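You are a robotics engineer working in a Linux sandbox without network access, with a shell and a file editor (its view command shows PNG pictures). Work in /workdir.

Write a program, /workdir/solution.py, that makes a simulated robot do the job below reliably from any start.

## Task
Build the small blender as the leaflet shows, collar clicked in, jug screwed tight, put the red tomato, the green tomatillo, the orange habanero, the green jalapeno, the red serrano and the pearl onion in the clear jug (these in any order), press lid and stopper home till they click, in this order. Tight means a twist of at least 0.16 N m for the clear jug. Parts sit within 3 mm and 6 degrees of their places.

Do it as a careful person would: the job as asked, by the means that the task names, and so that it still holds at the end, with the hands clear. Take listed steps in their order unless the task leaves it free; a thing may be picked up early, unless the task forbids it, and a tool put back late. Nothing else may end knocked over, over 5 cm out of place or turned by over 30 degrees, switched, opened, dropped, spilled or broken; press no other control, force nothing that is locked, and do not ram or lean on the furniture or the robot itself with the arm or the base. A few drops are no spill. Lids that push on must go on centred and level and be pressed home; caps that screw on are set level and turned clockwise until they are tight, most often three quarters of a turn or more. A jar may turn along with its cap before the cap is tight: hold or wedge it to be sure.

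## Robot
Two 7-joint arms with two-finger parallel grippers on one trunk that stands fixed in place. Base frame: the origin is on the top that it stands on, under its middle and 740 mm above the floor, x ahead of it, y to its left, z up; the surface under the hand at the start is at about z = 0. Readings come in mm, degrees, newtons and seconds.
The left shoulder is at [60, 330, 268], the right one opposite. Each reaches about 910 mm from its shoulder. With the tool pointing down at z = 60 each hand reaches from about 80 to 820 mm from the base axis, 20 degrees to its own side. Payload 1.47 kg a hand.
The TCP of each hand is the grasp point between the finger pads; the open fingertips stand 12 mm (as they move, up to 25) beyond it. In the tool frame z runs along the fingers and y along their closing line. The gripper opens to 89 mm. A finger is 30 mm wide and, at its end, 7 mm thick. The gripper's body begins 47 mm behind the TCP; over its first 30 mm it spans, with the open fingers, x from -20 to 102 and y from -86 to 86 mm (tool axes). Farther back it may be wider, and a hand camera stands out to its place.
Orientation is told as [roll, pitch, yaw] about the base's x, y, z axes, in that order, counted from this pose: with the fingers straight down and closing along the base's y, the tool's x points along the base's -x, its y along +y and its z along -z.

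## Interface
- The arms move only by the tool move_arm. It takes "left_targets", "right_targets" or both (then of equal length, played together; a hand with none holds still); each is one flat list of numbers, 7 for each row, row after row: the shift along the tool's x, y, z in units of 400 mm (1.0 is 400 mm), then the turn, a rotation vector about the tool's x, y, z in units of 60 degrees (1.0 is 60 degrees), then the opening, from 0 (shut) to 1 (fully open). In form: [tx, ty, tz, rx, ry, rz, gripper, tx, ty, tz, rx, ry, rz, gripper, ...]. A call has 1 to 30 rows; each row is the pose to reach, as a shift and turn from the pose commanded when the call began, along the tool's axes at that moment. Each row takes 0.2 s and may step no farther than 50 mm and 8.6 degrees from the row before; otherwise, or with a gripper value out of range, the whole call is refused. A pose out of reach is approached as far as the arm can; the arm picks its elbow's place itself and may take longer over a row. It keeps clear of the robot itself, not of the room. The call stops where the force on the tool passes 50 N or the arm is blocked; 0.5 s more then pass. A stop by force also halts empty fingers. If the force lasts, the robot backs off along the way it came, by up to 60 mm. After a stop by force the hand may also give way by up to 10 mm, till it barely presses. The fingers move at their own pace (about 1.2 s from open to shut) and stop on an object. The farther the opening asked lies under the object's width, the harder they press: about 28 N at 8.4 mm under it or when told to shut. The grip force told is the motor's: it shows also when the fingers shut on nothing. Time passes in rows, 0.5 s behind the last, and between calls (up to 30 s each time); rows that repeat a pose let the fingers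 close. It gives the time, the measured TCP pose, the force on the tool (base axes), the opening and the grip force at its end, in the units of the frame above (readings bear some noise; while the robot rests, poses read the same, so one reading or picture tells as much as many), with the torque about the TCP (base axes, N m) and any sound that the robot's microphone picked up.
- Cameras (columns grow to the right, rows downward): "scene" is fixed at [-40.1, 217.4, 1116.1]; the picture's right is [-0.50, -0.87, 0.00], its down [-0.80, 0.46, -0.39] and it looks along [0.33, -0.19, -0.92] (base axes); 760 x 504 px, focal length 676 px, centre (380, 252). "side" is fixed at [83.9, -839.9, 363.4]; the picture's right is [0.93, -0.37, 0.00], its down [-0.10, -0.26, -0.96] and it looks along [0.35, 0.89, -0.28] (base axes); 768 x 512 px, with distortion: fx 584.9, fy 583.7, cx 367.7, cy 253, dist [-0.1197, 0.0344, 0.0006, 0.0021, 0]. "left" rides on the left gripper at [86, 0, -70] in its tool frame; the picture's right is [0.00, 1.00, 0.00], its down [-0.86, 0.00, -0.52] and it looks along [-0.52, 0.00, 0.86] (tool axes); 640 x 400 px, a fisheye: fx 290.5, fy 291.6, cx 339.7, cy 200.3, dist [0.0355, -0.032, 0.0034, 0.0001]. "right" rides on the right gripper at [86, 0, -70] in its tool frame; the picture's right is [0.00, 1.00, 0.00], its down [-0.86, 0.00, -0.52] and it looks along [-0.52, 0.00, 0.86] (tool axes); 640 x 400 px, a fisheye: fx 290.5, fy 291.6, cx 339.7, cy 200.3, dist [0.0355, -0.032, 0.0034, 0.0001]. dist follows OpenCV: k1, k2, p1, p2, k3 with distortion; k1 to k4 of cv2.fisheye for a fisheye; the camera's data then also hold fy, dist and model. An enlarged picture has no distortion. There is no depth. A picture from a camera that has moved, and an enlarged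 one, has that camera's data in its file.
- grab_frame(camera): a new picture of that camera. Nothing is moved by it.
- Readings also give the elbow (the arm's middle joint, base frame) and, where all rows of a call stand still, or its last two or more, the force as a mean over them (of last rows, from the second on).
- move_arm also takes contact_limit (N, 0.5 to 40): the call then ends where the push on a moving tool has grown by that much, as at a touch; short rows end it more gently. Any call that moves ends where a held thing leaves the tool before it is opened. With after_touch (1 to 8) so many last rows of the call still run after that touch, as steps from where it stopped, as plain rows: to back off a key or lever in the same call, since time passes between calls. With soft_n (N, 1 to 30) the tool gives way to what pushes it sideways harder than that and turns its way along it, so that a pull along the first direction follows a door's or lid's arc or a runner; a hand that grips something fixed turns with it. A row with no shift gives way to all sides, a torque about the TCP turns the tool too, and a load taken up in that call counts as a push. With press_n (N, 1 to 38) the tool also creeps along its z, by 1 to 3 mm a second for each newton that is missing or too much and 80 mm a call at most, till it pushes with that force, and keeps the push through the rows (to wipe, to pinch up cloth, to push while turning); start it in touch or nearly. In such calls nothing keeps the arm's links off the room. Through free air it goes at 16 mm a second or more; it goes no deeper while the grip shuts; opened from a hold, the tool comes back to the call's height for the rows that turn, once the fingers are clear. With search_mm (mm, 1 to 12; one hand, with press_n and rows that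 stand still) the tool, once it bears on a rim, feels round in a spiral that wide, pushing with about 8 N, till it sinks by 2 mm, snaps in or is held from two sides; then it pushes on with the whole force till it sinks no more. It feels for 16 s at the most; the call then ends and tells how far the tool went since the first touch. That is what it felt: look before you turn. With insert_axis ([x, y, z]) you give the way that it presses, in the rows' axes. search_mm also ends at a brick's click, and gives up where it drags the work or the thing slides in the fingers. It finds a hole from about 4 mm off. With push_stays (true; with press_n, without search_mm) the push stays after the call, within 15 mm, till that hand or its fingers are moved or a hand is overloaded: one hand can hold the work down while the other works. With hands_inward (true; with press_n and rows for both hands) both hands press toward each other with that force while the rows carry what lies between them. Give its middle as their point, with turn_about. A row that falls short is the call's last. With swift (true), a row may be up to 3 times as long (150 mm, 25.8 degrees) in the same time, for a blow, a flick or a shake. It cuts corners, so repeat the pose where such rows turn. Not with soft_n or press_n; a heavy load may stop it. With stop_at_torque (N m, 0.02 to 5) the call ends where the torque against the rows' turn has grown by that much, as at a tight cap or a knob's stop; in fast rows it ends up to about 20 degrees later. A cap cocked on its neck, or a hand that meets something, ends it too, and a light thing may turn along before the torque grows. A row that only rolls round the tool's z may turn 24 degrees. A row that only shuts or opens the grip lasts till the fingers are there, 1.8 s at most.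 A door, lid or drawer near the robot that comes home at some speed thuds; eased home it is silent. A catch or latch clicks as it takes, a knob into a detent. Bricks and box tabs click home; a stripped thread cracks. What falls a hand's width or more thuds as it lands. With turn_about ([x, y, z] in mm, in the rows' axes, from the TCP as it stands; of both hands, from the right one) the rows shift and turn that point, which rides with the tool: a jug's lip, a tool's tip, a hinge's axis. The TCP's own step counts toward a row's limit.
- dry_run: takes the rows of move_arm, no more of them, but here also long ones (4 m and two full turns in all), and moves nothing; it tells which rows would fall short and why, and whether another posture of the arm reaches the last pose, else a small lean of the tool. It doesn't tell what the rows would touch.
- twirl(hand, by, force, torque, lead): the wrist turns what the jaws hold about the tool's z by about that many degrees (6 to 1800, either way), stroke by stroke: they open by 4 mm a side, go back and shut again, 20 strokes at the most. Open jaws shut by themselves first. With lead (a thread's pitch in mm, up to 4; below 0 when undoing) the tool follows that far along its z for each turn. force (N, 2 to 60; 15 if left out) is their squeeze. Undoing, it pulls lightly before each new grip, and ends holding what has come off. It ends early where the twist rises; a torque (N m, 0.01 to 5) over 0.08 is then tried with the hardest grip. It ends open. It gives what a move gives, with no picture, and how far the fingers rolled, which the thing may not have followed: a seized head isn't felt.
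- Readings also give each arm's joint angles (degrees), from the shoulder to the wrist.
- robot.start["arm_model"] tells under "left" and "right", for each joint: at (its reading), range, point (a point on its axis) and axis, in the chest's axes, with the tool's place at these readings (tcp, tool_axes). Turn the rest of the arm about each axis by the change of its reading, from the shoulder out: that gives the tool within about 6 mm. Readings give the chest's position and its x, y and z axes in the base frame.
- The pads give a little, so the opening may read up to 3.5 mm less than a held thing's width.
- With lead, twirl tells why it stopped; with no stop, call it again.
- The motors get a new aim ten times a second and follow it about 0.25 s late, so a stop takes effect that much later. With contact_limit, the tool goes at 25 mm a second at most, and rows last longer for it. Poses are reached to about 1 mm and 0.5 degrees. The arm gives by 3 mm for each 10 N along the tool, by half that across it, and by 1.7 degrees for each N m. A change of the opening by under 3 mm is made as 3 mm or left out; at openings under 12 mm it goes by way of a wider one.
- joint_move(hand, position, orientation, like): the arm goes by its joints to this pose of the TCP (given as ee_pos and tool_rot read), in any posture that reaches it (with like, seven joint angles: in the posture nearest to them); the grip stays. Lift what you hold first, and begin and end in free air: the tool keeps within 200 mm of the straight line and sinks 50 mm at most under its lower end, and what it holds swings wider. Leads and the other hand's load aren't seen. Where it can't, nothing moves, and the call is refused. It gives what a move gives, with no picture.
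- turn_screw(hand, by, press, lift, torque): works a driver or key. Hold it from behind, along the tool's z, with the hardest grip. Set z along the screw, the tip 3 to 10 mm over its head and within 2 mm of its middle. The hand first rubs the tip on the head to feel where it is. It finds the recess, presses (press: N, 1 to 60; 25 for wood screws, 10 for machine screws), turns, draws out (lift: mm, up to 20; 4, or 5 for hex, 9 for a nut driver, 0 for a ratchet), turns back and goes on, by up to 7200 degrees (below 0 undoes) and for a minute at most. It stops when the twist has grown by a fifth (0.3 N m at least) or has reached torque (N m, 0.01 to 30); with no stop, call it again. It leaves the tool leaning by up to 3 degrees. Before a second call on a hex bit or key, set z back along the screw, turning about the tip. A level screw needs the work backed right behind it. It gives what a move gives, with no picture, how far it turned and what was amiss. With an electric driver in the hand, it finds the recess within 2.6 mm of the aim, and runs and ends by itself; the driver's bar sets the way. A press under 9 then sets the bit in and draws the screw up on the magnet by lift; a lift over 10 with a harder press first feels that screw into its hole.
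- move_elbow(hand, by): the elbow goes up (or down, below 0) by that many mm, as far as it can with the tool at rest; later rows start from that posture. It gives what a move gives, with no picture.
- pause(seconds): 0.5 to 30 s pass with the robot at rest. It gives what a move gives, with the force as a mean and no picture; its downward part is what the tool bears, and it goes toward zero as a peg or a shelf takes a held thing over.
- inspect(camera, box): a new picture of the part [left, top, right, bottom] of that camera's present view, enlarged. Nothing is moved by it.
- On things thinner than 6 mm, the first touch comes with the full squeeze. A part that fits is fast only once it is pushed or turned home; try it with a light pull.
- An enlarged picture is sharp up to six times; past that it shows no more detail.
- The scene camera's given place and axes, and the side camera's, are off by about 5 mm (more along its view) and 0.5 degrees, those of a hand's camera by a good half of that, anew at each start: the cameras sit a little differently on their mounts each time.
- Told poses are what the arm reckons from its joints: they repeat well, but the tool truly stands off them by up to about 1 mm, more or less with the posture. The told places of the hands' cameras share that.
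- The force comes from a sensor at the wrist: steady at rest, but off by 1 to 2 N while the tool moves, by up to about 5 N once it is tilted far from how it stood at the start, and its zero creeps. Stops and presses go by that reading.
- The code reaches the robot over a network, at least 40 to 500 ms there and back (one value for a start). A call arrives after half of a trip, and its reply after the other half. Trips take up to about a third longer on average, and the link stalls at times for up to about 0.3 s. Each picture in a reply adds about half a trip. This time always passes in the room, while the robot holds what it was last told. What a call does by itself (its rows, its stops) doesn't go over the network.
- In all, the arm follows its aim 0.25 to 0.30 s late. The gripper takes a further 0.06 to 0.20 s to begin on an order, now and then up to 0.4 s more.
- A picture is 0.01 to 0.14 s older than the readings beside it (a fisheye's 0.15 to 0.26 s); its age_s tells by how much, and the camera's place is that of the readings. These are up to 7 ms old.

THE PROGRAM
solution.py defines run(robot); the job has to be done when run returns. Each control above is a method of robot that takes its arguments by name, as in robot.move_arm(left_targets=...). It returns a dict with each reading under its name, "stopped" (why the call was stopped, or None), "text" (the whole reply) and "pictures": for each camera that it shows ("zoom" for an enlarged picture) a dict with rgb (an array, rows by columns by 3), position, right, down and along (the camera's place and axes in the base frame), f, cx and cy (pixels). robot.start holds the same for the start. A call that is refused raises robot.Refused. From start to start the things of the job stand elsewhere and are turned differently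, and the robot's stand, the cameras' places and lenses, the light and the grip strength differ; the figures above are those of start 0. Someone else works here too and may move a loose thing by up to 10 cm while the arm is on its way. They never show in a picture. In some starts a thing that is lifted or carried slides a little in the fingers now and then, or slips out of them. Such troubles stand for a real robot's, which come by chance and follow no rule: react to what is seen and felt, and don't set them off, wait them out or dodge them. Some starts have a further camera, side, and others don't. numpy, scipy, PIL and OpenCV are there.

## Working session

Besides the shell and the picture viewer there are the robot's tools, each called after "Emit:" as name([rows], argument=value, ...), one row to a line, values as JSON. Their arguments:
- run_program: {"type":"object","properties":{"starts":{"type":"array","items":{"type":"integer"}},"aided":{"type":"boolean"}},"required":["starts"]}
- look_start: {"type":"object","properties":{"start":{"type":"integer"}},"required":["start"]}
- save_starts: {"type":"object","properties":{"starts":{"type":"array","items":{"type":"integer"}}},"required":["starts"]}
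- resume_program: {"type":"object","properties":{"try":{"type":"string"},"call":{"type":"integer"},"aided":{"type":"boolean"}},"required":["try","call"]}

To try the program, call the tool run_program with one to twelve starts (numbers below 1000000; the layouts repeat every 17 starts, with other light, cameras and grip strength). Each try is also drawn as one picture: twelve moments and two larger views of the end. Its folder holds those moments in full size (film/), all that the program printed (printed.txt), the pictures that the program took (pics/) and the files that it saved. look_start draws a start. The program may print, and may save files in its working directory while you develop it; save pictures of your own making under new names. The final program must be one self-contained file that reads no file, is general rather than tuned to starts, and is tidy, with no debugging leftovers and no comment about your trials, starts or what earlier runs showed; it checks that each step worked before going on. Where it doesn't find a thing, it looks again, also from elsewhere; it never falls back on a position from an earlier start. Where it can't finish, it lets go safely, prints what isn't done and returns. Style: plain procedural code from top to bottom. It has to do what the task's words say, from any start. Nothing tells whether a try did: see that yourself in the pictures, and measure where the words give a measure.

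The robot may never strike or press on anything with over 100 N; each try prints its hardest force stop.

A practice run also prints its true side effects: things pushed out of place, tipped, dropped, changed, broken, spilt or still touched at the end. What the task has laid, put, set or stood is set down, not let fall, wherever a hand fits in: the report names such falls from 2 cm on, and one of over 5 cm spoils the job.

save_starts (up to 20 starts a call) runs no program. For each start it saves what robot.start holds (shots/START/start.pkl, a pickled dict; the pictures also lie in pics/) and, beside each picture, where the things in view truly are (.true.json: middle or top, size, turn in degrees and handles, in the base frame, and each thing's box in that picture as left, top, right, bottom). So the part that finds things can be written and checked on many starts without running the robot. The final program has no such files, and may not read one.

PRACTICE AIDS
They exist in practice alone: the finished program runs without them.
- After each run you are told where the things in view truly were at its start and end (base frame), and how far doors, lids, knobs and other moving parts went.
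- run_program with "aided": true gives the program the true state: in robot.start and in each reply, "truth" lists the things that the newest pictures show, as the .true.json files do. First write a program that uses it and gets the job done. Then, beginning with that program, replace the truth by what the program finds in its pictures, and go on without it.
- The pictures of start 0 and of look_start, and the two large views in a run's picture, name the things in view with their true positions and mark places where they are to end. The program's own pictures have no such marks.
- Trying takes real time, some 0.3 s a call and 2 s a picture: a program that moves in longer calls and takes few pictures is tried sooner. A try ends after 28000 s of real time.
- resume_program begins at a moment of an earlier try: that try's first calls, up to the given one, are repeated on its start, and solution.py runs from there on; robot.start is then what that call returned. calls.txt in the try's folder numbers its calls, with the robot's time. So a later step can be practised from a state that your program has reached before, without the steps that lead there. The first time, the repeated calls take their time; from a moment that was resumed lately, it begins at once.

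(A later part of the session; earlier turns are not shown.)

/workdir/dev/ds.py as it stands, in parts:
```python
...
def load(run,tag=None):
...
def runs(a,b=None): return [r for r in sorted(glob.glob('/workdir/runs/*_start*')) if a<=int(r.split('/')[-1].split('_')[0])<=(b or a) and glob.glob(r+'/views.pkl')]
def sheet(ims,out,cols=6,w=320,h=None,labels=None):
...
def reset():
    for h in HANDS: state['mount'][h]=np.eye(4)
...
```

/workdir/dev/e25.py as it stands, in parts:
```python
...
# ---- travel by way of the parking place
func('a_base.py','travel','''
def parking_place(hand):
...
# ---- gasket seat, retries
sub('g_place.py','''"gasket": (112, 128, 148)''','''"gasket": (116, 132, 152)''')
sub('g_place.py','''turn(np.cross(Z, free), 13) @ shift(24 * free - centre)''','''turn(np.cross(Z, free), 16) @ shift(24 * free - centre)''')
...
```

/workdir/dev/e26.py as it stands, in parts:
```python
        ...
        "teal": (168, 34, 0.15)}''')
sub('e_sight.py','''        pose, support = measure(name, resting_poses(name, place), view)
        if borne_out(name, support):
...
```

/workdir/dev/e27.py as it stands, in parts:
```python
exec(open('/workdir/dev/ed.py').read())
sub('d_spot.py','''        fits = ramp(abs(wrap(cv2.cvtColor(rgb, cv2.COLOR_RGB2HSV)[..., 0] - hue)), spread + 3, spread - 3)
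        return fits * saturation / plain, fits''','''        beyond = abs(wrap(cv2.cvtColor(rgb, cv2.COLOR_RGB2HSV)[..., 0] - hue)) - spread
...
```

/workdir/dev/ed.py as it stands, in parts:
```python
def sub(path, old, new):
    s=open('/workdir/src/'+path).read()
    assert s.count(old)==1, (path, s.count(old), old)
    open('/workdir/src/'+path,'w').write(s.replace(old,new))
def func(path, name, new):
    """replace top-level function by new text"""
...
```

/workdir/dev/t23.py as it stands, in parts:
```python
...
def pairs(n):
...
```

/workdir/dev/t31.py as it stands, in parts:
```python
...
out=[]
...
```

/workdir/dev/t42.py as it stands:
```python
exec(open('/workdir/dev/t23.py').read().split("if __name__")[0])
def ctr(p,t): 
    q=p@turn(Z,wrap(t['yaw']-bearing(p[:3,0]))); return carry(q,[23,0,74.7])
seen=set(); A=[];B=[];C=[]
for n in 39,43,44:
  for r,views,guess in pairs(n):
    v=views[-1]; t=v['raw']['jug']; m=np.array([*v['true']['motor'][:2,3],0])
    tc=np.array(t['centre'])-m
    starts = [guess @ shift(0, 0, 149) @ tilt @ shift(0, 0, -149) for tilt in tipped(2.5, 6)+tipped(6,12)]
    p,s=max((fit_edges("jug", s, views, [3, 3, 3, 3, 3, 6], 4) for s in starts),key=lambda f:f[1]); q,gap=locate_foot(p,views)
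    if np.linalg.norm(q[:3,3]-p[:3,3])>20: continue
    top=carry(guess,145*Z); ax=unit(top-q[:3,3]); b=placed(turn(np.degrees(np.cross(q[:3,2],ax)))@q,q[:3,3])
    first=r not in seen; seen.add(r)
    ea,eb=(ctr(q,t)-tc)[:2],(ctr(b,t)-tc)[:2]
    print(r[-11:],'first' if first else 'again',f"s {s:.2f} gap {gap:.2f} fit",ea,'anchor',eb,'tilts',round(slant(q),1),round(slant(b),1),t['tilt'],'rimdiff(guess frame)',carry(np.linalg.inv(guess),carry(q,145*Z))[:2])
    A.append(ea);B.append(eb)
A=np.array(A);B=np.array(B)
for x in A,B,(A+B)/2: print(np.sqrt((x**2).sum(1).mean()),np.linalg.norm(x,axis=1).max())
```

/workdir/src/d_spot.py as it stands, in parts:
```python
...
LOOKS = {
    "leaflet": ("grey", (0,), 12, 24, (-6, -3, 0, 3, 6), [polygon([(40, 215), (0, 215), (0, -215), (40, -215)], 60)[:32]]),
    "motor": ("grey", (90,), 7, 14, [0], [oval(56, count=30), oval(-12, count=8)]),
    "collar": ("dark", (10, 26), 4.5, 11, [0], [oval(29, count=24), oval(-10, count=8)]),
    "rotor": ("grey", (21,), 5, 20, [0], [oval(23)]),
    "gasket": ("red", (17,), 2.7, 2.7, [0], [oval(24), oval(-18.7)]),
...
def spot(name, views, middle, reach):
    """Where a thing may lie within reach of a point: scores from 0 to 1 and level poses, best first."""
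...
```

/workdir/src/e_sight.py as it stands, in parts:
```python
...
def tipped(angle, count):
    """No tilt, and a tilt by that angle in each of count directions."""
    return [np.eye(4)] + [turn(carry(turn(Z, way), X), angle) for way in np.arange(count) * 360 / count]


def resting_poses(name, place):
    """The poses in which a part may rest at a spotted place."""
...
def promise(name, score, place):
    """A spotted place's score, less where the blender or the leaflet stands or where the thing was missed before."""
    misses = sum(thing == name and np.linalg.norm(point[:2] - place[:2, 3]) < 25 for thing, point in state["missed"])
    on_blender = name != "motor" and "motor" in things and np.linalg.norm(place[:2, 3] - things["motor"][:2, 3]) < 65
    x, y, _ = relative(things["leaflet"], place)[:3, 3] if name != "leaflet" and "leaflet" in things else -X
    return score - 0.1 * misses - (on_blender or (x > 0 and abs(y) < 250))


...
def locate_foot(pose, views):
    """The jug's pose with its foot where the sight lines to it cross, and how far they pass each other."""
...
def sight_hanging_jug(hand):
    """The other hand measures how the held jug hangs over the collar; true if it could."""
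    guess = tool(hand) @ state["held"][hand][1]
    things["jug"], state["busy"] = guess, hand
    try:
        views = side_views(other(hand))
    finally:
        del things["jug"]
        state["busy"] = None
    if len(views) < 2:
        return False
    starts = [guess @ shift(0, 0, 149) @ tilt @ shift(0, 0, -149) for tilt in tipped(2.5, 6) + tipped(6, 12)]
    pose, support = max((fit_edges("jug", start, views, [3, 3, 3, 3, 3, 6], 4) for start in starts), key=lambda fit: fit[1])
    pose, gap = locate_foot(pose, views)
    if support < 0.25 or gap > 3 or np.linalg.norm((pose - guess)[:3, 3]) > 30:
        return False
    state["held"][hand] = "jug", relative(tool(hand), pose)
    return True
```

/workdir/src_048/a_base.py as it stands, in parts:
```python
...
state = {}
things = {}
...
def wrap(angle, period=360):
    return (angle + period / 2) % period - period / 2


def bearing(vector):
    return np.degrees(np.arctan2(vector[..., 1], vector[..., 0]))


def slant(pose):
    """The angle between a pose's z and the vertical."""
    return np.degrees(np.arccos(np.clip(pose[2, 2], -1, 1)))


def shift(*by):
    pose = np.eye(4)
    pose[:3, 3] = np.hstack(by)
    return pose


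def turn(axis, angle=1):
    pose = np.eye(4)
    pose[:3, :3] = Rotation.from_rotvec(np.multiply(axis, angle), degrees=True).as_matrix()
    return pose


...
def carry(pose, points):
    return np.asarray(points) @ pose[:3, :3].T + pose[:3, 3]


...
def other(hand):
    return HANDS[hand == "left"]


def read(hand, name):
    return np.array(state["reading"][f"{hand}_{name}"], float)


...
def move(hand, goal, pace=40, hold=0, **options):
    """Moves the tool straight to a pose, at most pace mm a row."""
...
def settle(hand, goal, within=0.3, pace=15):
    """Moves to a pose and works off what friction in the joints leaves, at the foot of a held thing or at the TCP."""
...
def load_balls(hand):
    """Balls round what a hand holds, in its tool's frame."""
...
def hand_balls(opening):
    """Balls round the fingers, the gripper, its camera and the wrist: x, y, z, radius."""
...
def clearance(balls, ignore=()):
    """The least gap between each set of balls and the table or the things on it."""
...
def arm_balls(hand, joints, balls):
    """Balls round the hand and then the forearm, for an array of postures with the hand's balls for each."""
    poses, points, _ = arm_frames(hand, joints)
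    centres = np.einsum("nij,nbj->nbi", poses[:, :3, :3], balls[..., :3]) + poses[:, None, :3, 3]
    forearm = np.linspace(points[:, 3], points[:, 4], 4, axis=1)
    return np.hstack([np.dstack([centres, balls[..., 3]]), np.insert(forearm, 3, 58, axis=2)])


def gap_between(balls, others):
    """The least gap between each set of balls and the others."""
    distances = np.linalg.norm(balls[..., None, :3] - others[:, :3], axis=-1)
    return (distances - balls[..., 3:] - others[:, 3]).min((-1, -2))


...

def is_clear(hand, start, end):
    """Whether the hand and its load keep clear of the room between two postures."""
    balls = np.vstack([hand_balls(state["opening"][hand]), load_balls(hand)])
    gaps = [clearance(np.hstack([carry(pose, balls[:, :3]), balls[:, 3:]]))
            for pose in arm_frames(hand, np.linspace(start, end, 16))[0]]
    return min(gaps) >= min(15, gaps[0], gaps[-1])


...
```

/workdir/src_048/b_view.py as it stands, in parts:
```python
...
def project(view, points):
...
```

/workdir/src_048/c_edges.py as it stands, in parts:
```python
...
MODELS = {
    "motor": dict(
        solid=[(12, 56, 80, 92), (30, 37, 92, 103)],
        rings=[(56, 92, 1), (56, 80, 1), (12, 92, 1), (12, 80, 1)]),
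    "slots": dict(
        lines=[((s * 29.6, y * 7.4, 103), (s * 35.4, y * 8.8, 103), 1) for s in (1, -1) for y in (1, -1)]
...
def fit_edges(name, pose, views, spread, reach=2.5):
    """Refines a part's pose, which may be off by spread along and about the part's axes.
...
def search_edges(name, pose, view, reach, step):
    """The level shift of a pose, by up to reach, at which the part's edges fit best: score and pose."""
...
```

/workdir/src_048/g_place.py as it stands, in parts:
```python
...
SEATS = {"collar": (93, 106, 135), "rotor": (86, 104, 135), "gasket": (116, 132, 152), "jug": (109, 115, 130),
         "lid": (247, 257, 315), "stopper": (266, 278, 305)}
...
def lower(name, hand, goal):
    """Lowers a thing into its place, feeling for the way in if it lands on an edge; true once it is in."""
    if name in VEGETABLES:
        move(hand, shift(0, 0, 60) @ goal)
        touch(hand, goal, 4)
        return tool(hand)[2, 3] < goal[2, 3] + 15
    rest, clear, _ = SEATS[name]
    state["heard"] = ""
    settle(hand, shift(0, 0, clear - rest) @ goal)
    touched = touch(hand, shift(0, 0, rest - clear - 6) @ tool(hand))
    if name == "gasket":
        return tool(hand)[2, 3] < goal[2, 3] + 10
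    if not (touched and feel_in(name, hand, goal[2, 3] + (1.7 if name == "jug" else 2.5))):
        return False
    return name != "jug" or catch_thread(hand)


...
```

```bash
cd /workdir && cat dev/t24.py dev/t44.py | head -80; for r in runs/048_start*; do grep "survey" $r/log.txt | head -1 | cut -c1-260; done
```

```text
exec(open('/workdir/dev/ds.py').read())
al=load('/workdir/runs/039_start1','survey')
ims=[]
for k in range(0,len(al),6):
    vs=[use(v) for v in al[k:k+6]]
    t=vs[-1]['true']['stopper'][:3,3]
    print([(round(float(s),2),p[:2,3].round().tolist()) for s,p in spot('stopper',vs,np.array([360,-60]),np.array([290,760]))],t)
    for v in vs[3:]:
        f=spot('stopper',[v],t,20); c=project(v,t+12*Z); print('   ',c,[round(float(s),2) for s,p in f])
        im=v['rgb'].copy(); cv2.circle(im,tuple(c.astype(int).tolist()),20,(255,0,255),1); ims.append(im)
sheet(ims,'m1.png',3,640,400)
exec(open('/workdir/dev/ds.py').read())
R=[];seen=set()
for r in runs(48)+runs(44)+runs(43)+runs(39):
    st=int(r.split('start')[-1])
    if st in seen: continue
    seen.add(st)
    vs=load(r,'survey|calibrate|sight motor')
    for h in HANDS:
        sv=[v for v in vs if v['hand']==h and v['tag'].startswith('survey')][:3]
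        hs=np.array([np.median(v['rgb'][388:398,260:420].reshape(-1,3),0) for v in sv])+1
        pl=[]
        for v in sv:
            m=v['true']['motor']; P=carry(shift(*m[:2,3],0),np.insert(oval(46),2,92,axis=1)); px=project(v,P)
            if unblocked(v)[np.clip(px[:,1].astype(int),0,399),np.clip(px[:,0].astype(int),0,639)].mean()>0.9: pl.append(np.median(sample(v['rgb'].astype(np.float32),px[None])[0],0))
        if not pl: continue
        pl=np.mean(pl,0); f=lambda c:np.log(c[...,[0,2]]/c[...,1:2])
        R.append([*f(hs.mean(0)),*f(pl)])
        print(st,h,'housing',hs.mean(0).round(),f(hs.mean(0)),'sd',f(hs).std(0),'plate',pl.round(),f(pl))
R=np.array(R); print(R.mean(0),R.std(0)); print(np.corrcoef(R.T)); print((R[:,2:]-R[:,:2]).mean(0),(R[:,2:]-R[:,:2]).std(0))
    30 survey : coll:8,478 gask:4,688 haba:6,360 jala:5 jug:7,586 lid:4 moto:5,376 onio:8,185 roto:4,577 serr:6,610 stop:4,487 toma:3 toma:2,441
    34 survey : coll:2,396 gask:1,743 haba:3,404 jala:3 jug:1,698 lid:2 moto:2,447 onio:2,620 roto:2,711 serr:5,160 stop:3,133 toma:3 toma:0,171
    30 survey : coll:3,405 gask:3,783 haba:3,498 jala:2 jug:4,699 lid:4 moto:5,398 onio:6,572 roto:4,869 serr:3,166 stop:3,135 toma:5 toma:6,170
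    32 survey : coll:2,526 gask:3,750 haba:6,839 jala:3,178 jug:9,653 lid:3 moto:3,309 onio:7,812 roto:4,626 serr:4,442 stop:2,548 toma:6 toma:7,505
    32 survey : coll:8,327 gask:2,500 haba:4,186 jala:5 jug:2,830 lid:3 moto:1,461 onio:4,406 roto:2,517 serr:3,158 stop:130,6 toma:3 toma:4,173
    29 survey : coll:1,609 gask:2,681 haba:2,928 jala:1 jug:2,799 lid:3 moto:6,352 onio:4,573 roto:1,619 serr:1,170 stop:1,132 toma:2 toma:2,164
    40 survey : coll:2,404 gask:2,701 haba:6,474 jala:6,505 jug:6,557 lid:4 moto:5,342 onio:6,398 roto:3,595 serr:7,527 stop:7,418 toma:9 toma:6,455
    30 survey : coll:5,527 gask:5,744 haba:10,899 jala:8 jug:5,769 lid:9 moto:5,375 onio:9,492 roto:3,791 serr:8,161 stop:5,135 toma:9 toma:9,170
    35 survey : coll:3,572 gask:3,723 haba:5,819 jala:3,453 jug:7,716 lid:3 moto:3,363 onio:4,502 roto:1,625 serr:4,987 stop:5,435 toma:3 toma:4,552
    31 survey : coll:2,393 gask:1,617 haba:2,561 jala:3,464 jug:11,240 lid:5 moto:159,0 onio:1,808 roto:4,155 serr:1,971 stop:3,138 toma:5,168 toma:5,166
    28 survey : coll:2,668 gask:3,521 haba:4,481 jala:6 jug:19,781 lid:2 moto:0,373 onio:3,546 roto:2,632 serr:6,159 stop:133,3 toma:4 toma:4,174
    29 survey : coll:4,746 gask:3,532 haba:2,724 jala:3 jug:6,790 lid:2 moto:3,429 onio:1,86 roto:4,694 serr:3,626 stop:2,501 toma:4 toma:1,578
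```

```bash
cd /workdir && cat > dev/t47.py <<'EOF'
# survey leads offline
exec(open('/workdir/dev/ds.py').read())
from multiprocessing import Pool
def mid(n,P): return carry(P,[0,0,{'jug':75,'motor':92}.get(n,12)])
def one(r):
    vs=load(r,'survey')[:6]
    reset(); things.clear(); out={}
    for name in LOOKS:
        found = [(promise(name, *item), item[1]) for item in spot(name, vs, np.array([360, -60]), np.array([290, 760]))]
        found = sorted((item for item in found if item[0] > 0), key=lambda item: -item[0])
        if found: things[name] = resting_poses(name, found[0][1])[0] if name in MODELS else found[0][1]
        if name=='leaflet': continue
        t=vs[-1]['true'][name]
        d=[np.linalg.norm((p[:3,3]-mid(name,t))[:2]) for s,p in found]
        k=[i for i,x in enumerate(d) if x<25]
        out[name]=(k[0] if k else -1, found[k[0]][0] if k else 0, max([s for (s,p),x in zip(found,d) if x>=25],default=0))
    return int(r.split('start')[-1]),out
R={}
for r in runs(39)+runs(43,44)+runs(48)+runs(49,99): R[int(r.split('start')[-1])]=r
with Pool(2) as p: res=p.map(one,list(R.values()),1)
for n in LOOKS:
    if n=='leaflet': continue
    print(n,'min true %.2f'%min(o[n][1] for s,o in res),'max false %.2f'%max(o[n][2] for s,o in res),[(s,o[n][0],round(float(o[n][1]),2),round(float(o[n][2]),2)) for s,o in res if o[n][0]!=0])
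EOF
time OMP_NUM_THREADS=1 python3 dev/t47.py
```

```text
motor min true 0.43 max false 0.54 [(57, 1, 0.45, 0.48)]
collar min true 0.74 max false 0.65 []
rotor min true 0.72 max false 0.74 []
gasket min true 0.68 max false 0.49 []
jug min true 0.60 max false 0.57 []
lid min true 0.33 max false 0.34 []
stopper min true 0.00 max false 0.98 [(1, 3, 0.72, 0.98), (14, 4, 0.65, 0.83), (16, 4, 0.68, 0.96), (9, -1, 0.0, 0.69), (23, 1, 0.76, 0.85), (24, 1, 0.88, 0.89), (25, 1, 0.75, 0.79), (35, 1, 0.74, 0.93), (59, 1, 0.81, 0.89)]
tomato min true 0.84 max false 0.64 []
tomatillo min true 0.96 max false 0.61 []
onion min true 0.95 max false 0.83 []
habanero min true 0.89 max false 0.83 []
jalapeno min true 0.72 max false 0.80 []
serrano min true 0.92 max false 0.79 []
real	1m31.677s
user	2m49.083s
sys	0m3.657s
```

```bash
cd /workdir && ls -d runs/*_start9; grep -n "stopper" runs/039_start9/log.txt | head -20 | cut -c1-220; cat > dev/t48.py <<'EOF'
exec(open('/workdir/dev/ds.py').read())
ims=[]
for r in ['/workdir/runs/039_start9','/workdir/runs/039_start1']:
    vs=load(r,'survey')[:6]; reset()
    t=vs[-1]['true']['stopper'][:3,3]
    F=spot('stopper',vs,np.array([360,-60]),np.array([290,760]))
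    print([(round(float(s),2),p[:2,3].round().tolist()) for s,p in F],t)
    for v in vs:
        f=spot('stopper',[v],t,20); c=project(v,t+12*Z); print('   ',c,[round(float(s),2) for s,p in f])
        im=v['rgb'].copy(); cv2.circle(im,tuple(c.astype(int).tolist()),20,(255,0,255),1)
        for s,p in F[:4]:
            cv2.circle(im,tuple(project(v,p[:3,3]).astype(int).tolist()),14,(0,255,0),1)
        ims.append(im)
sheet(ims,'m1.png',3,560,350)
EOF
OMP_NUM_THREADS=1 python3 dev/t48.py
```

```text
runs/033_start9
runs/036_start9
runs/043_start9grep: runs/039_start9/log.txt: No such file or directory
Traceback (most recent call last):
  File "/workdir/dev/t48.py", line 4, in <module>
    vs=load(r,'survey')[:6]; reset()
       ~~~~^^^^^^^^^^^^
  File "<string>", line 11, in load
FileNotFoundError: [Errno 2] No such file or directory: '/workdir/runs/039_start9/views.pkl'
```

View /workdir/my/m1.png

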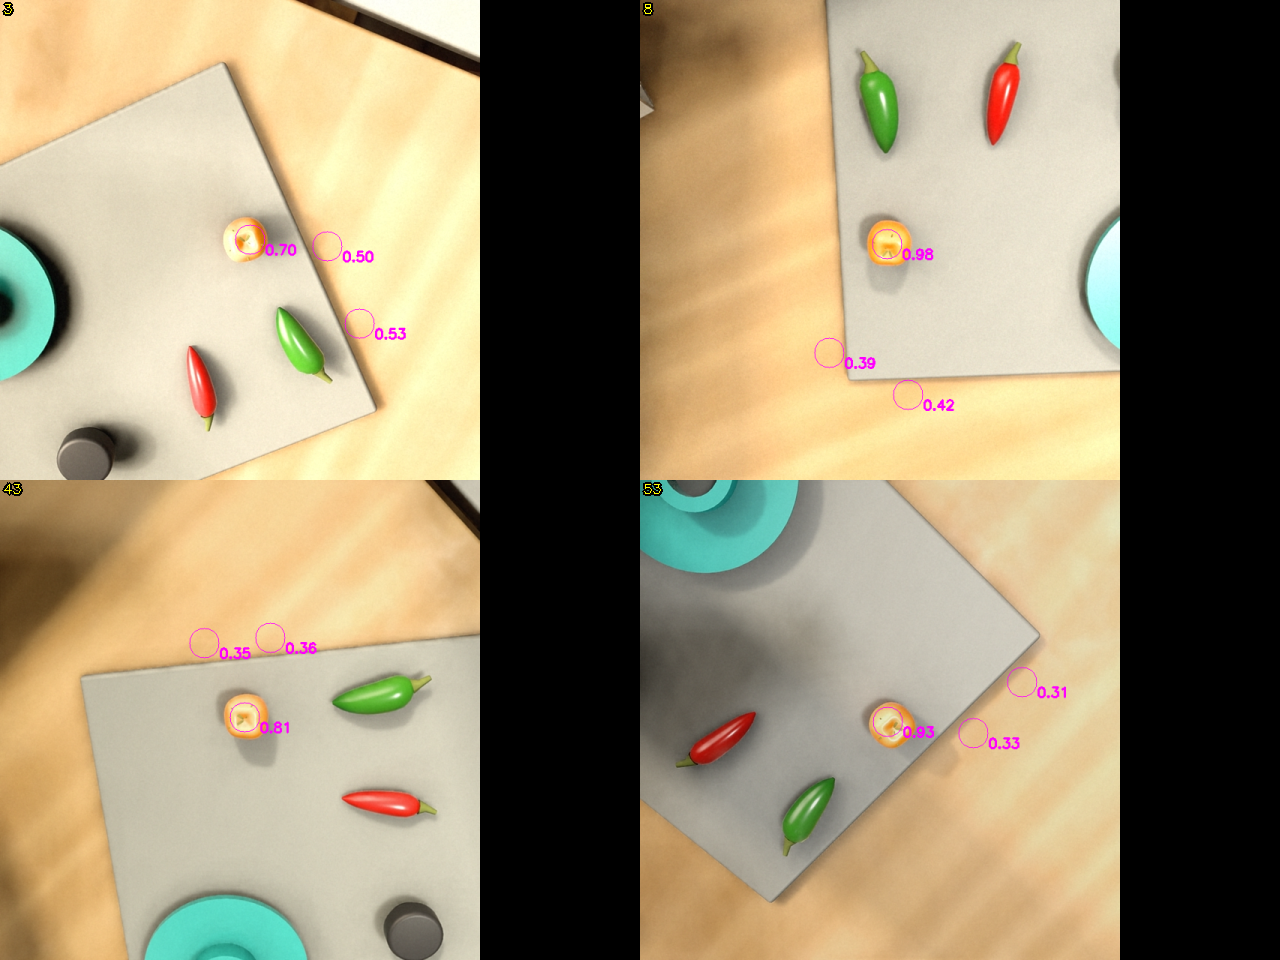

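```bash
cd /workdir && sed -i 's/039_start9/043_start9/' dev/t48.py && grep -n "stopper\|survey" runs/043_start9/log.txt | head -20 | cut -c1-220; OMP_NUM_THREADS=1 python3 dev/t48.py
```

```text
1:    31 survey : coll:1,363 gask:1,677 haba:5,650 jala:2 jug:4,793 lid:5 moto:3,352 onio:4,180 roto:4,612 serr:2,1020 stop:134,722 toma:5 toma:4,163
251:   969           measure stopper: #74 sup 0.68 err [-0.38  1.77 -0.52] tilt 0.1/0
253:   978         measure stopper: #75 sup 0.79 err [0.12 1.03 0.01] tilt 0.5/0
255:   994       take stopper right: True w=37.0 f=28.0 TRUE stopper [195.0, -635.0, 145.0] yaw 140.0 tilt 0 z [133.0, 157.0]
259:  1006         measure stopper: #78 sup 0.78 err [-0.71 -0.45 -0.45] tilt 1.4/1
260:  1006     bring stopper right: True
262:  1016       touch right: True short [0.2 0.2 4.3] F [ 0.4  0.1 -0.3] [ -0.79  -0.05 264.36]TRUE stopper [301.0, -225.0, 277.0] yaw -143.0 tilt 1 z [265.0, 290.0]
263:  1016     lower stopper right: True
264:  1018   put_in stopper: TRUE stopper [301.0, -225.0, 277.0] yaw -143.0 tilt 0 z [265.0, 289.0]
267:  1043   press_home stopper right: TRUE stopper [301.0, -226.0, 276.0] yaw -143.0 tilt 0 z [264.0, 288.0]
268:  1043 fit_stopper : done TRUE stopper [301.0, -226.0, 276.0] yaw -143.0 tilt 0 z [264.0, 288.0]
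[(0.76, [528.0, -132.0]), (0.74, [531.0, -333.0]), (0.71, [597.0, -105.0]), (0.69, [264.0, -519.0]), (0.65, [633.0, -225.0]), (0.62, [639.0, -369.0]), (0.59, [642.0, -324.0]), (0.59, [213.0, 87.0]), (0.59, [270.0, -15.0]), (0.58, [354.0, 354.0])] [ 195. -635.    8.]
    [607.71 333.6 ] []
    [549.39 395.99] []
    [575.26  -8.82] []
    [462.35 261.3 ] []
    [415.07 147.38] [0.52]
    [454.14 371.22] []
[(0.95, [213.0, -606.0]), (0.9, [555.0, -54.0]), (0.84, [630.0, -3.0]), (0.78, [195.0, 48.0]), (0.76, [558.0, -255.0]), (0.74, [414.0, -243.0]), (0.74, [342.0, -642.0]), (0.68, [234.0, 21.0]), (0.59, [588.0, -60.0]), (0.57, [132.0, 474.0])] [ 339. -644.    8.]
    [629.82 300.88] []
    [578.57 370.79] []
    [535.63 -58.04] []
    [456.84 196.65] [0.71]
    [363.07  82.  ] [0.78]
    [498.93 341.08] []
```

View /workdir/my/m1.png

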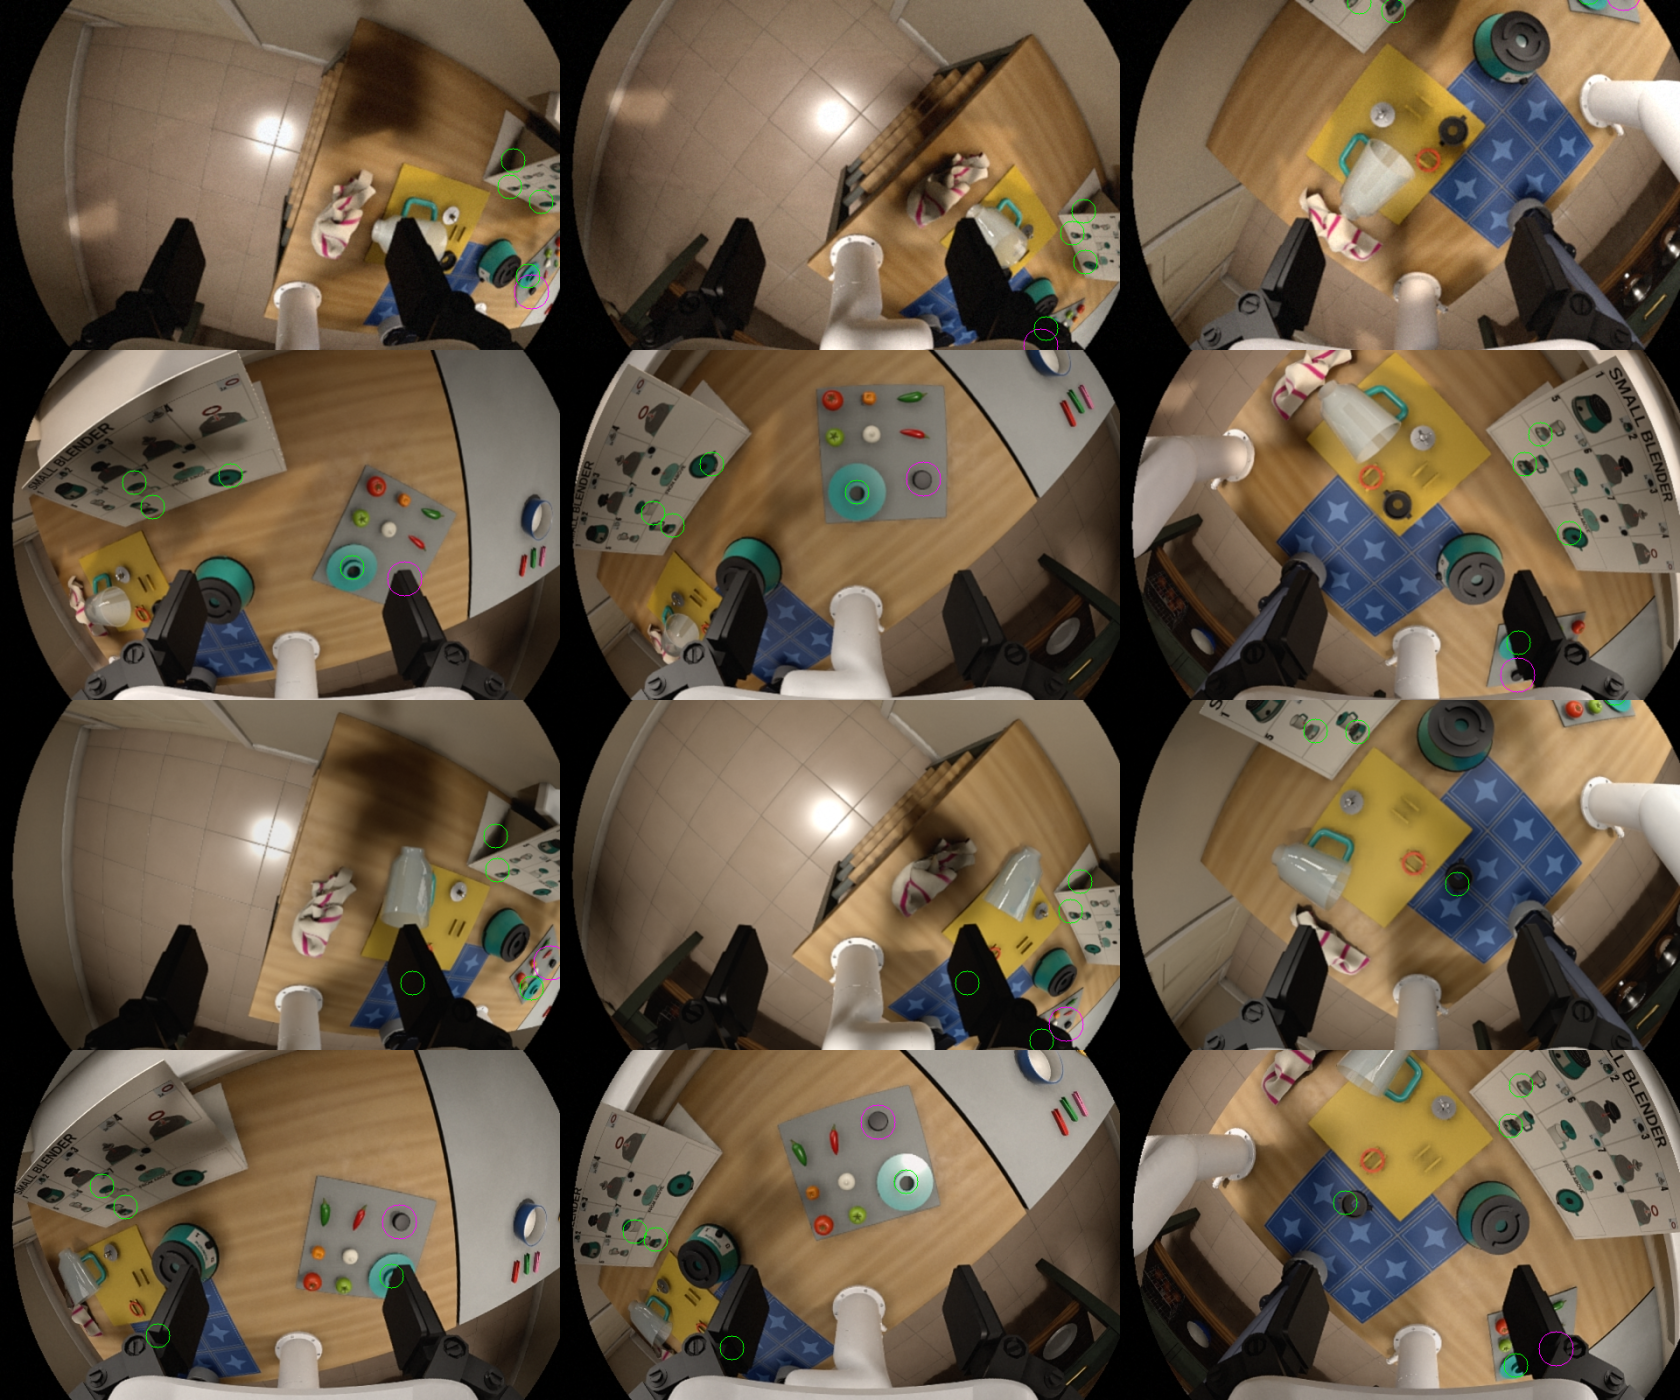

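```bash
cd /workdir && grep -l "joint_move" dev/t*.py; ls -t dev/t*.py | head -8; cat dev/t43.py; grep -n "joint_move" runs/048_start28/calls.txt | head -3 | cut -c1-400
```

```text
dev/t48.py
dev/t47.py
dev/t46.py
dev/t45.py
dev/t44.py
dev/t43.py
dev/t42.py
dev/t41.py
exec(open('/workdir/dev/ds.py').read())
vs=load('/workdir/runs/048_start55')
print([(v['no'],v['tag']) for v in vs])
sheet([v['rgb'] for v in vs[:12]],'m1.png',4,480,320,[f"{v['no']} {v['tag']}" for v in vs])
3:3 4.6 s joint_move
4:4 8.1 s joint_move
7:7 10.7 s joint_move
```

```bash
cd /workdir && cat > dev/e28.py <<'EOF'
exec(open('/workdir/dev/ed.py').read())
sub('d_spot.py','[:10]','[:20]')
func('a_base.py','is_clear','''
def laden_arm(hand, postures):
    """Balls round a hand, its load and its forearm, for an array of postures."""
    balls = np.vstack([hand_balls(state["opening"][hand]), load_balls(hand)])
    return arm_balls(hand, postures, np.tile(balls, (len(postures), 1, 1)))


def is_clear(hand, start, end):
    """Whether the hand and its load keep clear of the room and of the other arm between two postures."""
    balls = laden_arm(hand, np.linspace(start, end, 16))
    neighbour = laden_arm(other(hand), read(other(hand), "joint angles")[None])[0]
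    return all(min(gaps) >= min(wanted, gaps[0], gaps[-1])
               for gaps, wanted in ((clearance(balls[:, :-4]), 15), (gap_between(balls, neighbour), 25)))
''')
EOF
python3 dev/e28.py; W=190 dev/sh.sh 048_start64 | grep -n "jug" | head -60
```

```text
1: 29 survey : coll:4,746 gask:3,532 haba:2,724 jala:3 jug:6,790 lid:2 moto:3,429 onio:1,86 roto:4,694 serr:3,626 stop:2,501 toma:4 toma:1,578
6: 87 measure jug: #14 sup 0.60 ctr-err [-1.69 1.89 -3.34] yaw -0 tilt 85.3/85
61: 325 measure jug: #34 sup 0.63 ctr-err [-1.36 1.69 -2.1 ] yaw 0 tilt 85.3/85
62: 333 measure jug: #35 sup 0.46 ctr-err [0.72 1.11 0.16] yaw 1 tilt 86.1/85
64: 341 gripped jug w=9.6 f=27.8 rel [-64.9 -57.8 46.7]
65: 343 gripped jug w=9.2 f=28.3 rel [-61.9 -60.1 47.8]
66: 345 DRIFT jug move_arm take jug left z=229 by [ 13.5 -14.4 1.9] w=9.2 f=28.6
67: 345 take jug left: True w=9.2 f=28.6 jug [492, 416, 148] yaw 120 tilt 72 z [42, 255]
68: 351 DRIFT jug joint_move swing left z=400 by [-4.6 11.5 13.7] w=8 f=27.8
69: 353 DRIFT jug move_arm bring jug left z=276 by [ 2.9 -0.5 5.7] w=7.2 f=28.4
70: before ctr-err [-26.89 5.72 6.16] yaw 10 tilt 0.1/13 foot [ 1.95 -1.5 130.5 ] motor err [ 0.16 -0.38 0. ] tilt 0.0/0 yaw 0 jug [345, 50, 199] yaw 94 tilt 13 z [109, 289]
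72: 368 sight_hanging_jug left: False ctr-err [-27.64 6.34 5.67] yaw 10 tilt 0.3/13 foot [ 2.39 -0.33 130.87] motor err [ 0.16 -0.38 0. ] tilt 0.0/0 yaw 0 jug [346, 50, 200] yaw 94 tilt 13 z [1
73: 368 bring jug left: False
75: before ctr-err [-19.37 -20.66 5.94] yaw 10 tilt 0.2/13 foot [ 1.14 1.14 130.33] motor err [ 0.31 -0.29 0. ] tilt 0.0/0 yaw 0 jug [320, 63, 199] yaw 154 tilt 13 z [109, 289]
81: 414 sight_hanging_jug left: False ctr-err [-19.57 -21.32 5.63] yaw 10 tilt 0.4/13 foot [ 1.08 1.78 130.04] motor err [ 0.31 -0.29 0. ] tilt 0.0/0 yaw 0 jug [320, 64, 199] yaw 154 tilt 13 z 
82: 414 bring jug left: False
83: 420 DRIFT jug joint_move swing left z=398 by [4.2 0.5 4.6] w=6.8 f=27.7
85: 436 DRIFT jug joint_move swing left z=400 by [ 3.8 -0.3 2.8] w=6.8 f=27.9
86: before ctr-err [-18.98 32.62 6.63] yaw 13 tilt 0.4/18 foot [ 2.59 0.29 129.86] motor err [ 0.39 -0.49 0. ] tilt 0.0/0 yaw 0 jug [355, 22, 198] yaw 46 tilt 18 z [103, 293]
88: 452 sight_hanging_jug left: False ctr-err [-18.88 32.52 6.03] yaw 13 tilt 0.4/18 foot [ 2.69 0.19 130.26] motor err [ 0.39 -0.49 0. ] tilt 0.0/0 yaw 0 jug [355, 22, 199] yaw 46 tilt 18 z [1
89: 452 bring jug left: False
91: before ctr-err [ 0.39 -38.61 6.01] yaw 14 tilt 0.1/18 foot [ -0.65 -0.52 130.27] motor err [ 0.51 -0.25 0. ] tilt 0.0/0 yaw 0 jug [301, 62, 199] yaw -165 tilt 18 z [104, 294]
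101: 501 sight_hanging_jug left: False ctr-err [ -0.41 -38.41 5.91] yaw 13 tilt 0.1/18 foot [ -0.45 -0.32 130.17] motor err [ 0.51 -0.25 0. ] tilt 0.0/0 yaw 0 jug [302, 62, 199] yaw -164 tilt 18
102: 501 bring jug left: False
103: 512 DRIFT jug move_arm put_in jug z=145 by [ 5. -1.7 3.4] w=6.4 f=27.7
104: 513 touch left: True short [-0.5 -0.2 44.4] F [-0.3 0.4 -2. ] [112.7 312.54 90.1 ]jug [500, 383, 60] yaw 139 tilt 76 z [-46, 166]
105:BACKOFF 513.2 jug [551.7 430.5 144.5] 6.4 27.7 jug [500, 383, 60] yaw 139 tilt 76 z [-46, 166]
106: 524 measure jug: #58 sup 0.39 ctr-err [-6.63 0.97 2.69] yaw -1 tilt 83.4/85
107: 532 measure jug: #59 sup 0.63 ctr-err [ 0.05 1.01 -1.97] yaw -1 tilt 84.3/85
109: 541 gripped jug w=9.2 f=28.4 rel [ 38.2 -29.1 65.4]
110: 542 gripped jug w=9.2 f=28.4 rel [ 38.2 -28.9 65.7]
111: 544 take jug left: True w=9.2 f=27.8 jug [534, 422, 163] yaw 178 tilt 85 z [82, 244]
112: before ctr-err [-0.23 2.11 -0.33] yaw -8 tilt 0.2/2 foot [ -0.23 -0.14 130.03] motor err [ 0.51 -0.25 0. ] tilt 0.0/0 yaw 0 jug [311, 53, 205] yaw 127 tilt 2 z [127, 282]
120: 571 sight_hanging_jug left: True ctr-err [ 0.15 0.73 -0.86] yaw -1 tilt 1.8/2 foot [ 4.15 -1.44 130.18] motor err [ 0.51 -0.25 0. ] tilt 0.0/0 yaw 0 jug [311, 53, 205] yaw 127 tilt 2 z [128
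121: 571 bring jug left: True
123: 580 touch left: True short [0.6 0.8 5.1] F [0.7 1. 0.3] [ -0.02 0.09 108.04]jug [311, 54, 184] yaw 120 tilt 0 z [109, 258]
127: 588 DRIFT jug move_arm touch left z=253 by [-3.4 -0.8 0.9] w=9.2 f=28.1
128: 588 touch left: True short [ 0. 0. -7.] F [ 0.9 0.4 -1.2] [ -6.9 0.23 106.12]jug [333, 54, 183] yaw 59 tilt 0 z [108, 257]
130: 589 lower jug left: True
131: 591 put_in jug: jug [333, 54, 183] yaw 59 tilt 0 z [108, 257]
166: 694 screw_tight : jug [303, 26, 179] yaw -153 tilt 0 z [105, 254]gasket [322, 35, 102] yaw -142 tilt 1 z [99, 105]
167: 694 screw_tight : done jug [303, 26, 179] yaw -153 tilt 0 z [105, 254]
168: 694 fit_jug : done jug [303, 26, 179] yaw -153 tilt 0 z [105, 254]
```

```bash
cd /workdir && cat > dev/t49.py <<'EOF'
exec(open('/workdir/dev/t23.py').read().split("if __name__")[0])
import time
from multiprocessing import Pool
def ctr(p,t): 
    q=p@turn(Z,wrap(t['yaw']-bearing(p[:3,0]))); return carry(q,[23,0,74.7])
def one(a):
    r,views,guess,mounts=a; state['mount'].update(mounts)
    v=views[-1]; t=v['raw']['jug']; m=np.array([*v['true']['motor'][:2,3],0]); tc=np.array(t['centre'])-m
    out=f"{r[-11:]} true tilt {t['tilt']}"
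    for label,tl in ('old',tipped(2.5,6)+tipped(6,12)),('wide',tipped(11,18)[1:]+tipped(16,24)[1:]):
        t0=time.time()
        starts=[guess@shift(0,0,149)@tilt@shift(0,0,-149) for tilt in tl]
        if label=='wide':
            starts=sorted(starts,key=lambda s:-sum(search_edges('jug',s,w,0,6)[0] for w in views))[:10]
        p,s=max((fit_edges("jug",s,views,[3,3,3,3,3,6],4) for s in starts),key=lambda f:f[1]); q,gap=locate_foot(p,views)
        out+=f" | {label} s {s:.2f} gap {gap:.1f} tilt {slant(q):.1f} off {np.linalg.norm((q-guess)[:3,3]):.0f} err {np.linalg.norm((ctr(q,t)-tc)[:2]):.1f} {time.time()-t0:.0f}s"
    return out
A=[(r,v,g,dict(state['mount'])) for r,v,g in pairs(48)]
with Pool(2) as p: print('\n'.join(p.map(one,A,1)))
EOF
time OMP_NUM_THREADS=1 python3 dev/t49.py
```

```text
/048_start0 true tilt 2 | old s 0.43 gap 0.2 tilt 2.0 off 7 err 1.1 1s | wide s 0.24 gap 1.8 tilt 9.5 off 18 err 2.8 1s
048_start27 true tilt 2 | old s 0.38 gap 0.3 tilt 2.1 off 4 err 0.7 1s | wide s 0.18 gap 2.1 tilt 10.1 off 9 err 8.6 1s
048_start28 true tilt 1 | old s 0.48 gap 0.3 tilt 1.2 off 2 err 0.8 1s | wide s 0.25 gap 0.4 tilt 11.8 off 41 err 24.6 1s
048_start29 true tilt 3 | old s 0.51 gap 0.2 tilt 3.0 off 8 err 1.8 1s | wide s 0.23 gap 2.3 tilt 16.7 off 42 err 20.1 1s
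048_start35 true tilt 1 | old s 0.52 gap 0.2 tilt 1.7 off 3 err 0.2 1s | wide s 0.23 gap 3.2 tilt 10.2 off 22 err 5.9 1s
048_start43 true tilt 2 | old s 0.47 gap 0.1 tilt 1.8 off 3 err 0.3 1s | wide s 0.23 gap 2.2 tilt 11.5 off 40 err 27.0 1s
048_start48 true tilt 1 | old s 0.43 gap 0.0 tilt 1.1 off 3 err 1.2 1s | wide s 0.23 gap 2.3 tilt 18.3 off 44 err 19.3 1s
048_start53 true tilt 3 | old s 0.51 gap 0.2 tilt 3.4 off 11 err 0.9 1s | wide s 0.23 gap 0.0 tilt 10.0 off 12 err 7.9 1s
048_start57 true tilt 4 | old s 0.46 gap 0.2 tilt 4.3 off 13 err 1.0 1s | wide s 0.26 gap 0.9 tilt 10.9 off 20 err 1.7 1s
048_start59 true tilt 2 | old s 0.49 gap 0.2 tilt 1.5 off 6 err 0.6 1s | wide s 0.26 gap 2.1 tilt 9.8 off 46 err 33.3 1s
048_start64 true tilt 13 | old s 0.20 gap 0.6 tilt 5.4 off 19 err 12.0 1s | wide s 0.26 gap 0.8 tilt 13.0 off 40 err 0.6 1s
048_start64 true tilt 13 | old s 0.23 gap 0.5 tilt 3.5 off 8 err 25.9 1s | wide s 0.24 gap 0.3 tilt 15.9 off 45 err 7.9 1s
048_start64 true tilt 18 | old s 0.13 gap 2.5 tilt 5.1 off 16 err 22.2 1s | wide s 0.15 gap 0.2 tilt 9.4 off 21 err 27.3 1s
048_start64 true tilt 18 | old s 0.21 gap 0.1 tilt 2.6 off 6 err 31.5 1s | wide s 0.20 gap 4.3 tilt 11.1 off 29 err 38.7 1s
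048_start64 true tilt 2 | old s 0.40 gap 0.1 tilt 1.8 off 5 err 1.0 1s | wide s 0.22 gap 0.7 tilt 9.0 off 12 err 3.4 1s
real	0m25.496s
user	0m35.777s
sys	0m1.031s
```

```bash
cd /workdir && time OMP_NUM_THREADS=1 python3 dev/t42.py | cut -c1-150
```

```text
/043_start1 first s 0.48 gap 0.01 fit [-0.71  0.41] anchor [-0.55 -0.72] tilts 1.3 2.0 2 rimdiff(guess frame) [-0.15 -2.21]
043_start13 first s 0.44 gap 0.14 fit [-0.16  0.67] anchor [-1.1   1.79] tilts 2.6 2.0 2 rimdiff(guess frame) [-2.47 -1.33]
043_start14 first s 0.45 gap 0.22 fit [0.52 0.08] anchor [0.76 0.52] tilts 1.3 1.2 1 rimdiff(guess frame) [-0.62 -0.76]
043_start15 first s 0.44 gap 0.21 fit [-0.47  1.57] anchor [0.48 0.14] tilts 2.2 1.2 2 rimdiff(guess frame) [3.35 0.15]
043_start16 first s 0.48 gap 0.02 fit [ 0.47 -0.79] anchor [0.95 0.77] tilts 2.0 2.0 2 rimdiff(guess frame) [-0.48 -3.11]
/043_start2 first s 0.46 gap 0.10 fit [ 0.55 -0.44] anchor [0.59 1.27] tilts 1.9 2.4 2 rimdiff(guess frame) [ 1.29 -3.1 ]
/043_start3 first s 0.45 gap 0.00 fit [ 0.43 -1.25] anchor [0.02 0.42] tilts 2.3 1.8 2 rimdiff(guess frame) [3.36 0.06]
/043_start4 first s 0.47 gap 0.31 fit [ 0.61 -0.7 ] anchor [ 1.95 -0.62] tilts 1.3 1.2 1 rimdiff(guess frame) [-1.75 -1.93]
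/043_start7 first s 0.46 gap 0.10 fit [-0.78  1.95] anchor [-2.08  2.54] tilts 1.7 1.3 2 rimdiff(guess frame) [-1.22 -2.47]
/043_start9 first s 0.46 gap 0.24 fit [0.11 0.02] anchor [0.97 1.79] tilts 1.9 1.6 2 rimdiff(guess frame) [-2.57 -2.8 ]
/044_start0 first s 0.43 gap 0.32 fit [0.4  1.91] anchor [ 0.3  -0.81] tilts 3.4 3.8 3 rimdiff(guess frame) [3.85 3.53]
/044_start0 again s 0.37 gap 0.25 fit [-1.71  1.97] anchor [-2.5  -0.63] tilts 1.7 0.5 1 rimdiff(guess frame) [ 4.44 -2.91]
044_start23 first s 0.46 gap 0.11 fit [0.31 1.6 ] anchor [-0.44  2.07] tilts 2.0 1.8 2 rimdiff(guess frame) [ 0.15 -1.7 ]
044_start24 first s 0.38 gap 0.08 fit [ 0.66 -0.24] anchor [-0.65  0.8 ] tilts 1.7 1.2 2 rimdiff(guess frame) [3.26 0.09]
044_start25 first s 0.41 gap 0.26 fit [-0.87 -1.26] anchor [0.73 0.08] tilts 0.7 1.3 1 rimdiff(guess frame) [ 2.12 -3.44]
044_start28 first s 0.46 gap 0.19 fit [0.65 0.93] anchor [1.25 0.55] tilts 1.0 0.6 2 rimdiff(guess frame) [-1.09  0.85]
044_start29 first s 0.49 gap 0.06 fit [0.8  0.93] anchor [0.06 0.49] tilts 2.3 2.3 2 rimdiff(guess frame) [ 1.58 -0.54]
044_start37 first s 0.38 gap 0.00 fit [0.95 0.27] anchor [0.16 0.86] tilts 2.1 2.0 2 rimdiff(guess frame) [ 0.78 -1.77]
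044_start43 first s 0.47 gap 0.14 fit [-0.03 -0.26] anchor [0.3  2.36] tilts 1.8 1.5 2 rimdiff(guess frame) [-3.17 -3.99]
044_start48 first s 0.44 gap 1.92 fit [0.34 2.25] anchor [1.7  1.67] tilts 2.6 1.5 2 rimdiff(guess frame) [-2.37  1.6 ]
044_start48 again s 0.52 gap 0.00 fit [-1.04 -1.87] anchor [-3.04 -1.51] tilts 1.1 1.5 1 rimdiff(guess frame) [-0.57  3.93]
/044_start5 first s 0.58 gap 0.15 fit [0.7  0.29] anchor [0.59 1.02] tilts 1.8 2.1 2 rimdiff(guess frame) [ 0.1  -1.46]
1.3948683593342823 2.6088137679971477
1.779535861336834 3.390507756353116
1.3621522627647902 2.660349681445238
real	0m52.441s
user	0m47.761s
sys	0m2.146s
```

```bash
cd /workdir && cat > dev/e29.py <<'EOF'
exec(open('/workdir/dev/ed.py').read())
sub('e_sight.py','support < 0.25 or gap > 3','support < 0.29 or gap > 3')
sub('g_place.py','''    rest, clear, _ = SEATS[name]
    state["heard"] = ""
    settle(hand, shift(0, 0, clear - rest) @ goal)
''','''    rest, clear, hover = SEATS[name]
    state["heard"] = ""
    if not (move(hand, shift(0, 0, hover - rest) @ goal, 15) and settle(hand, shift(0, 0, clear - rest) @ goal)):
        return False
''')
EOF
python3 dev/e29.py && ./mk.sh log && cp -r src src_049
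```

```text
(no output)
```

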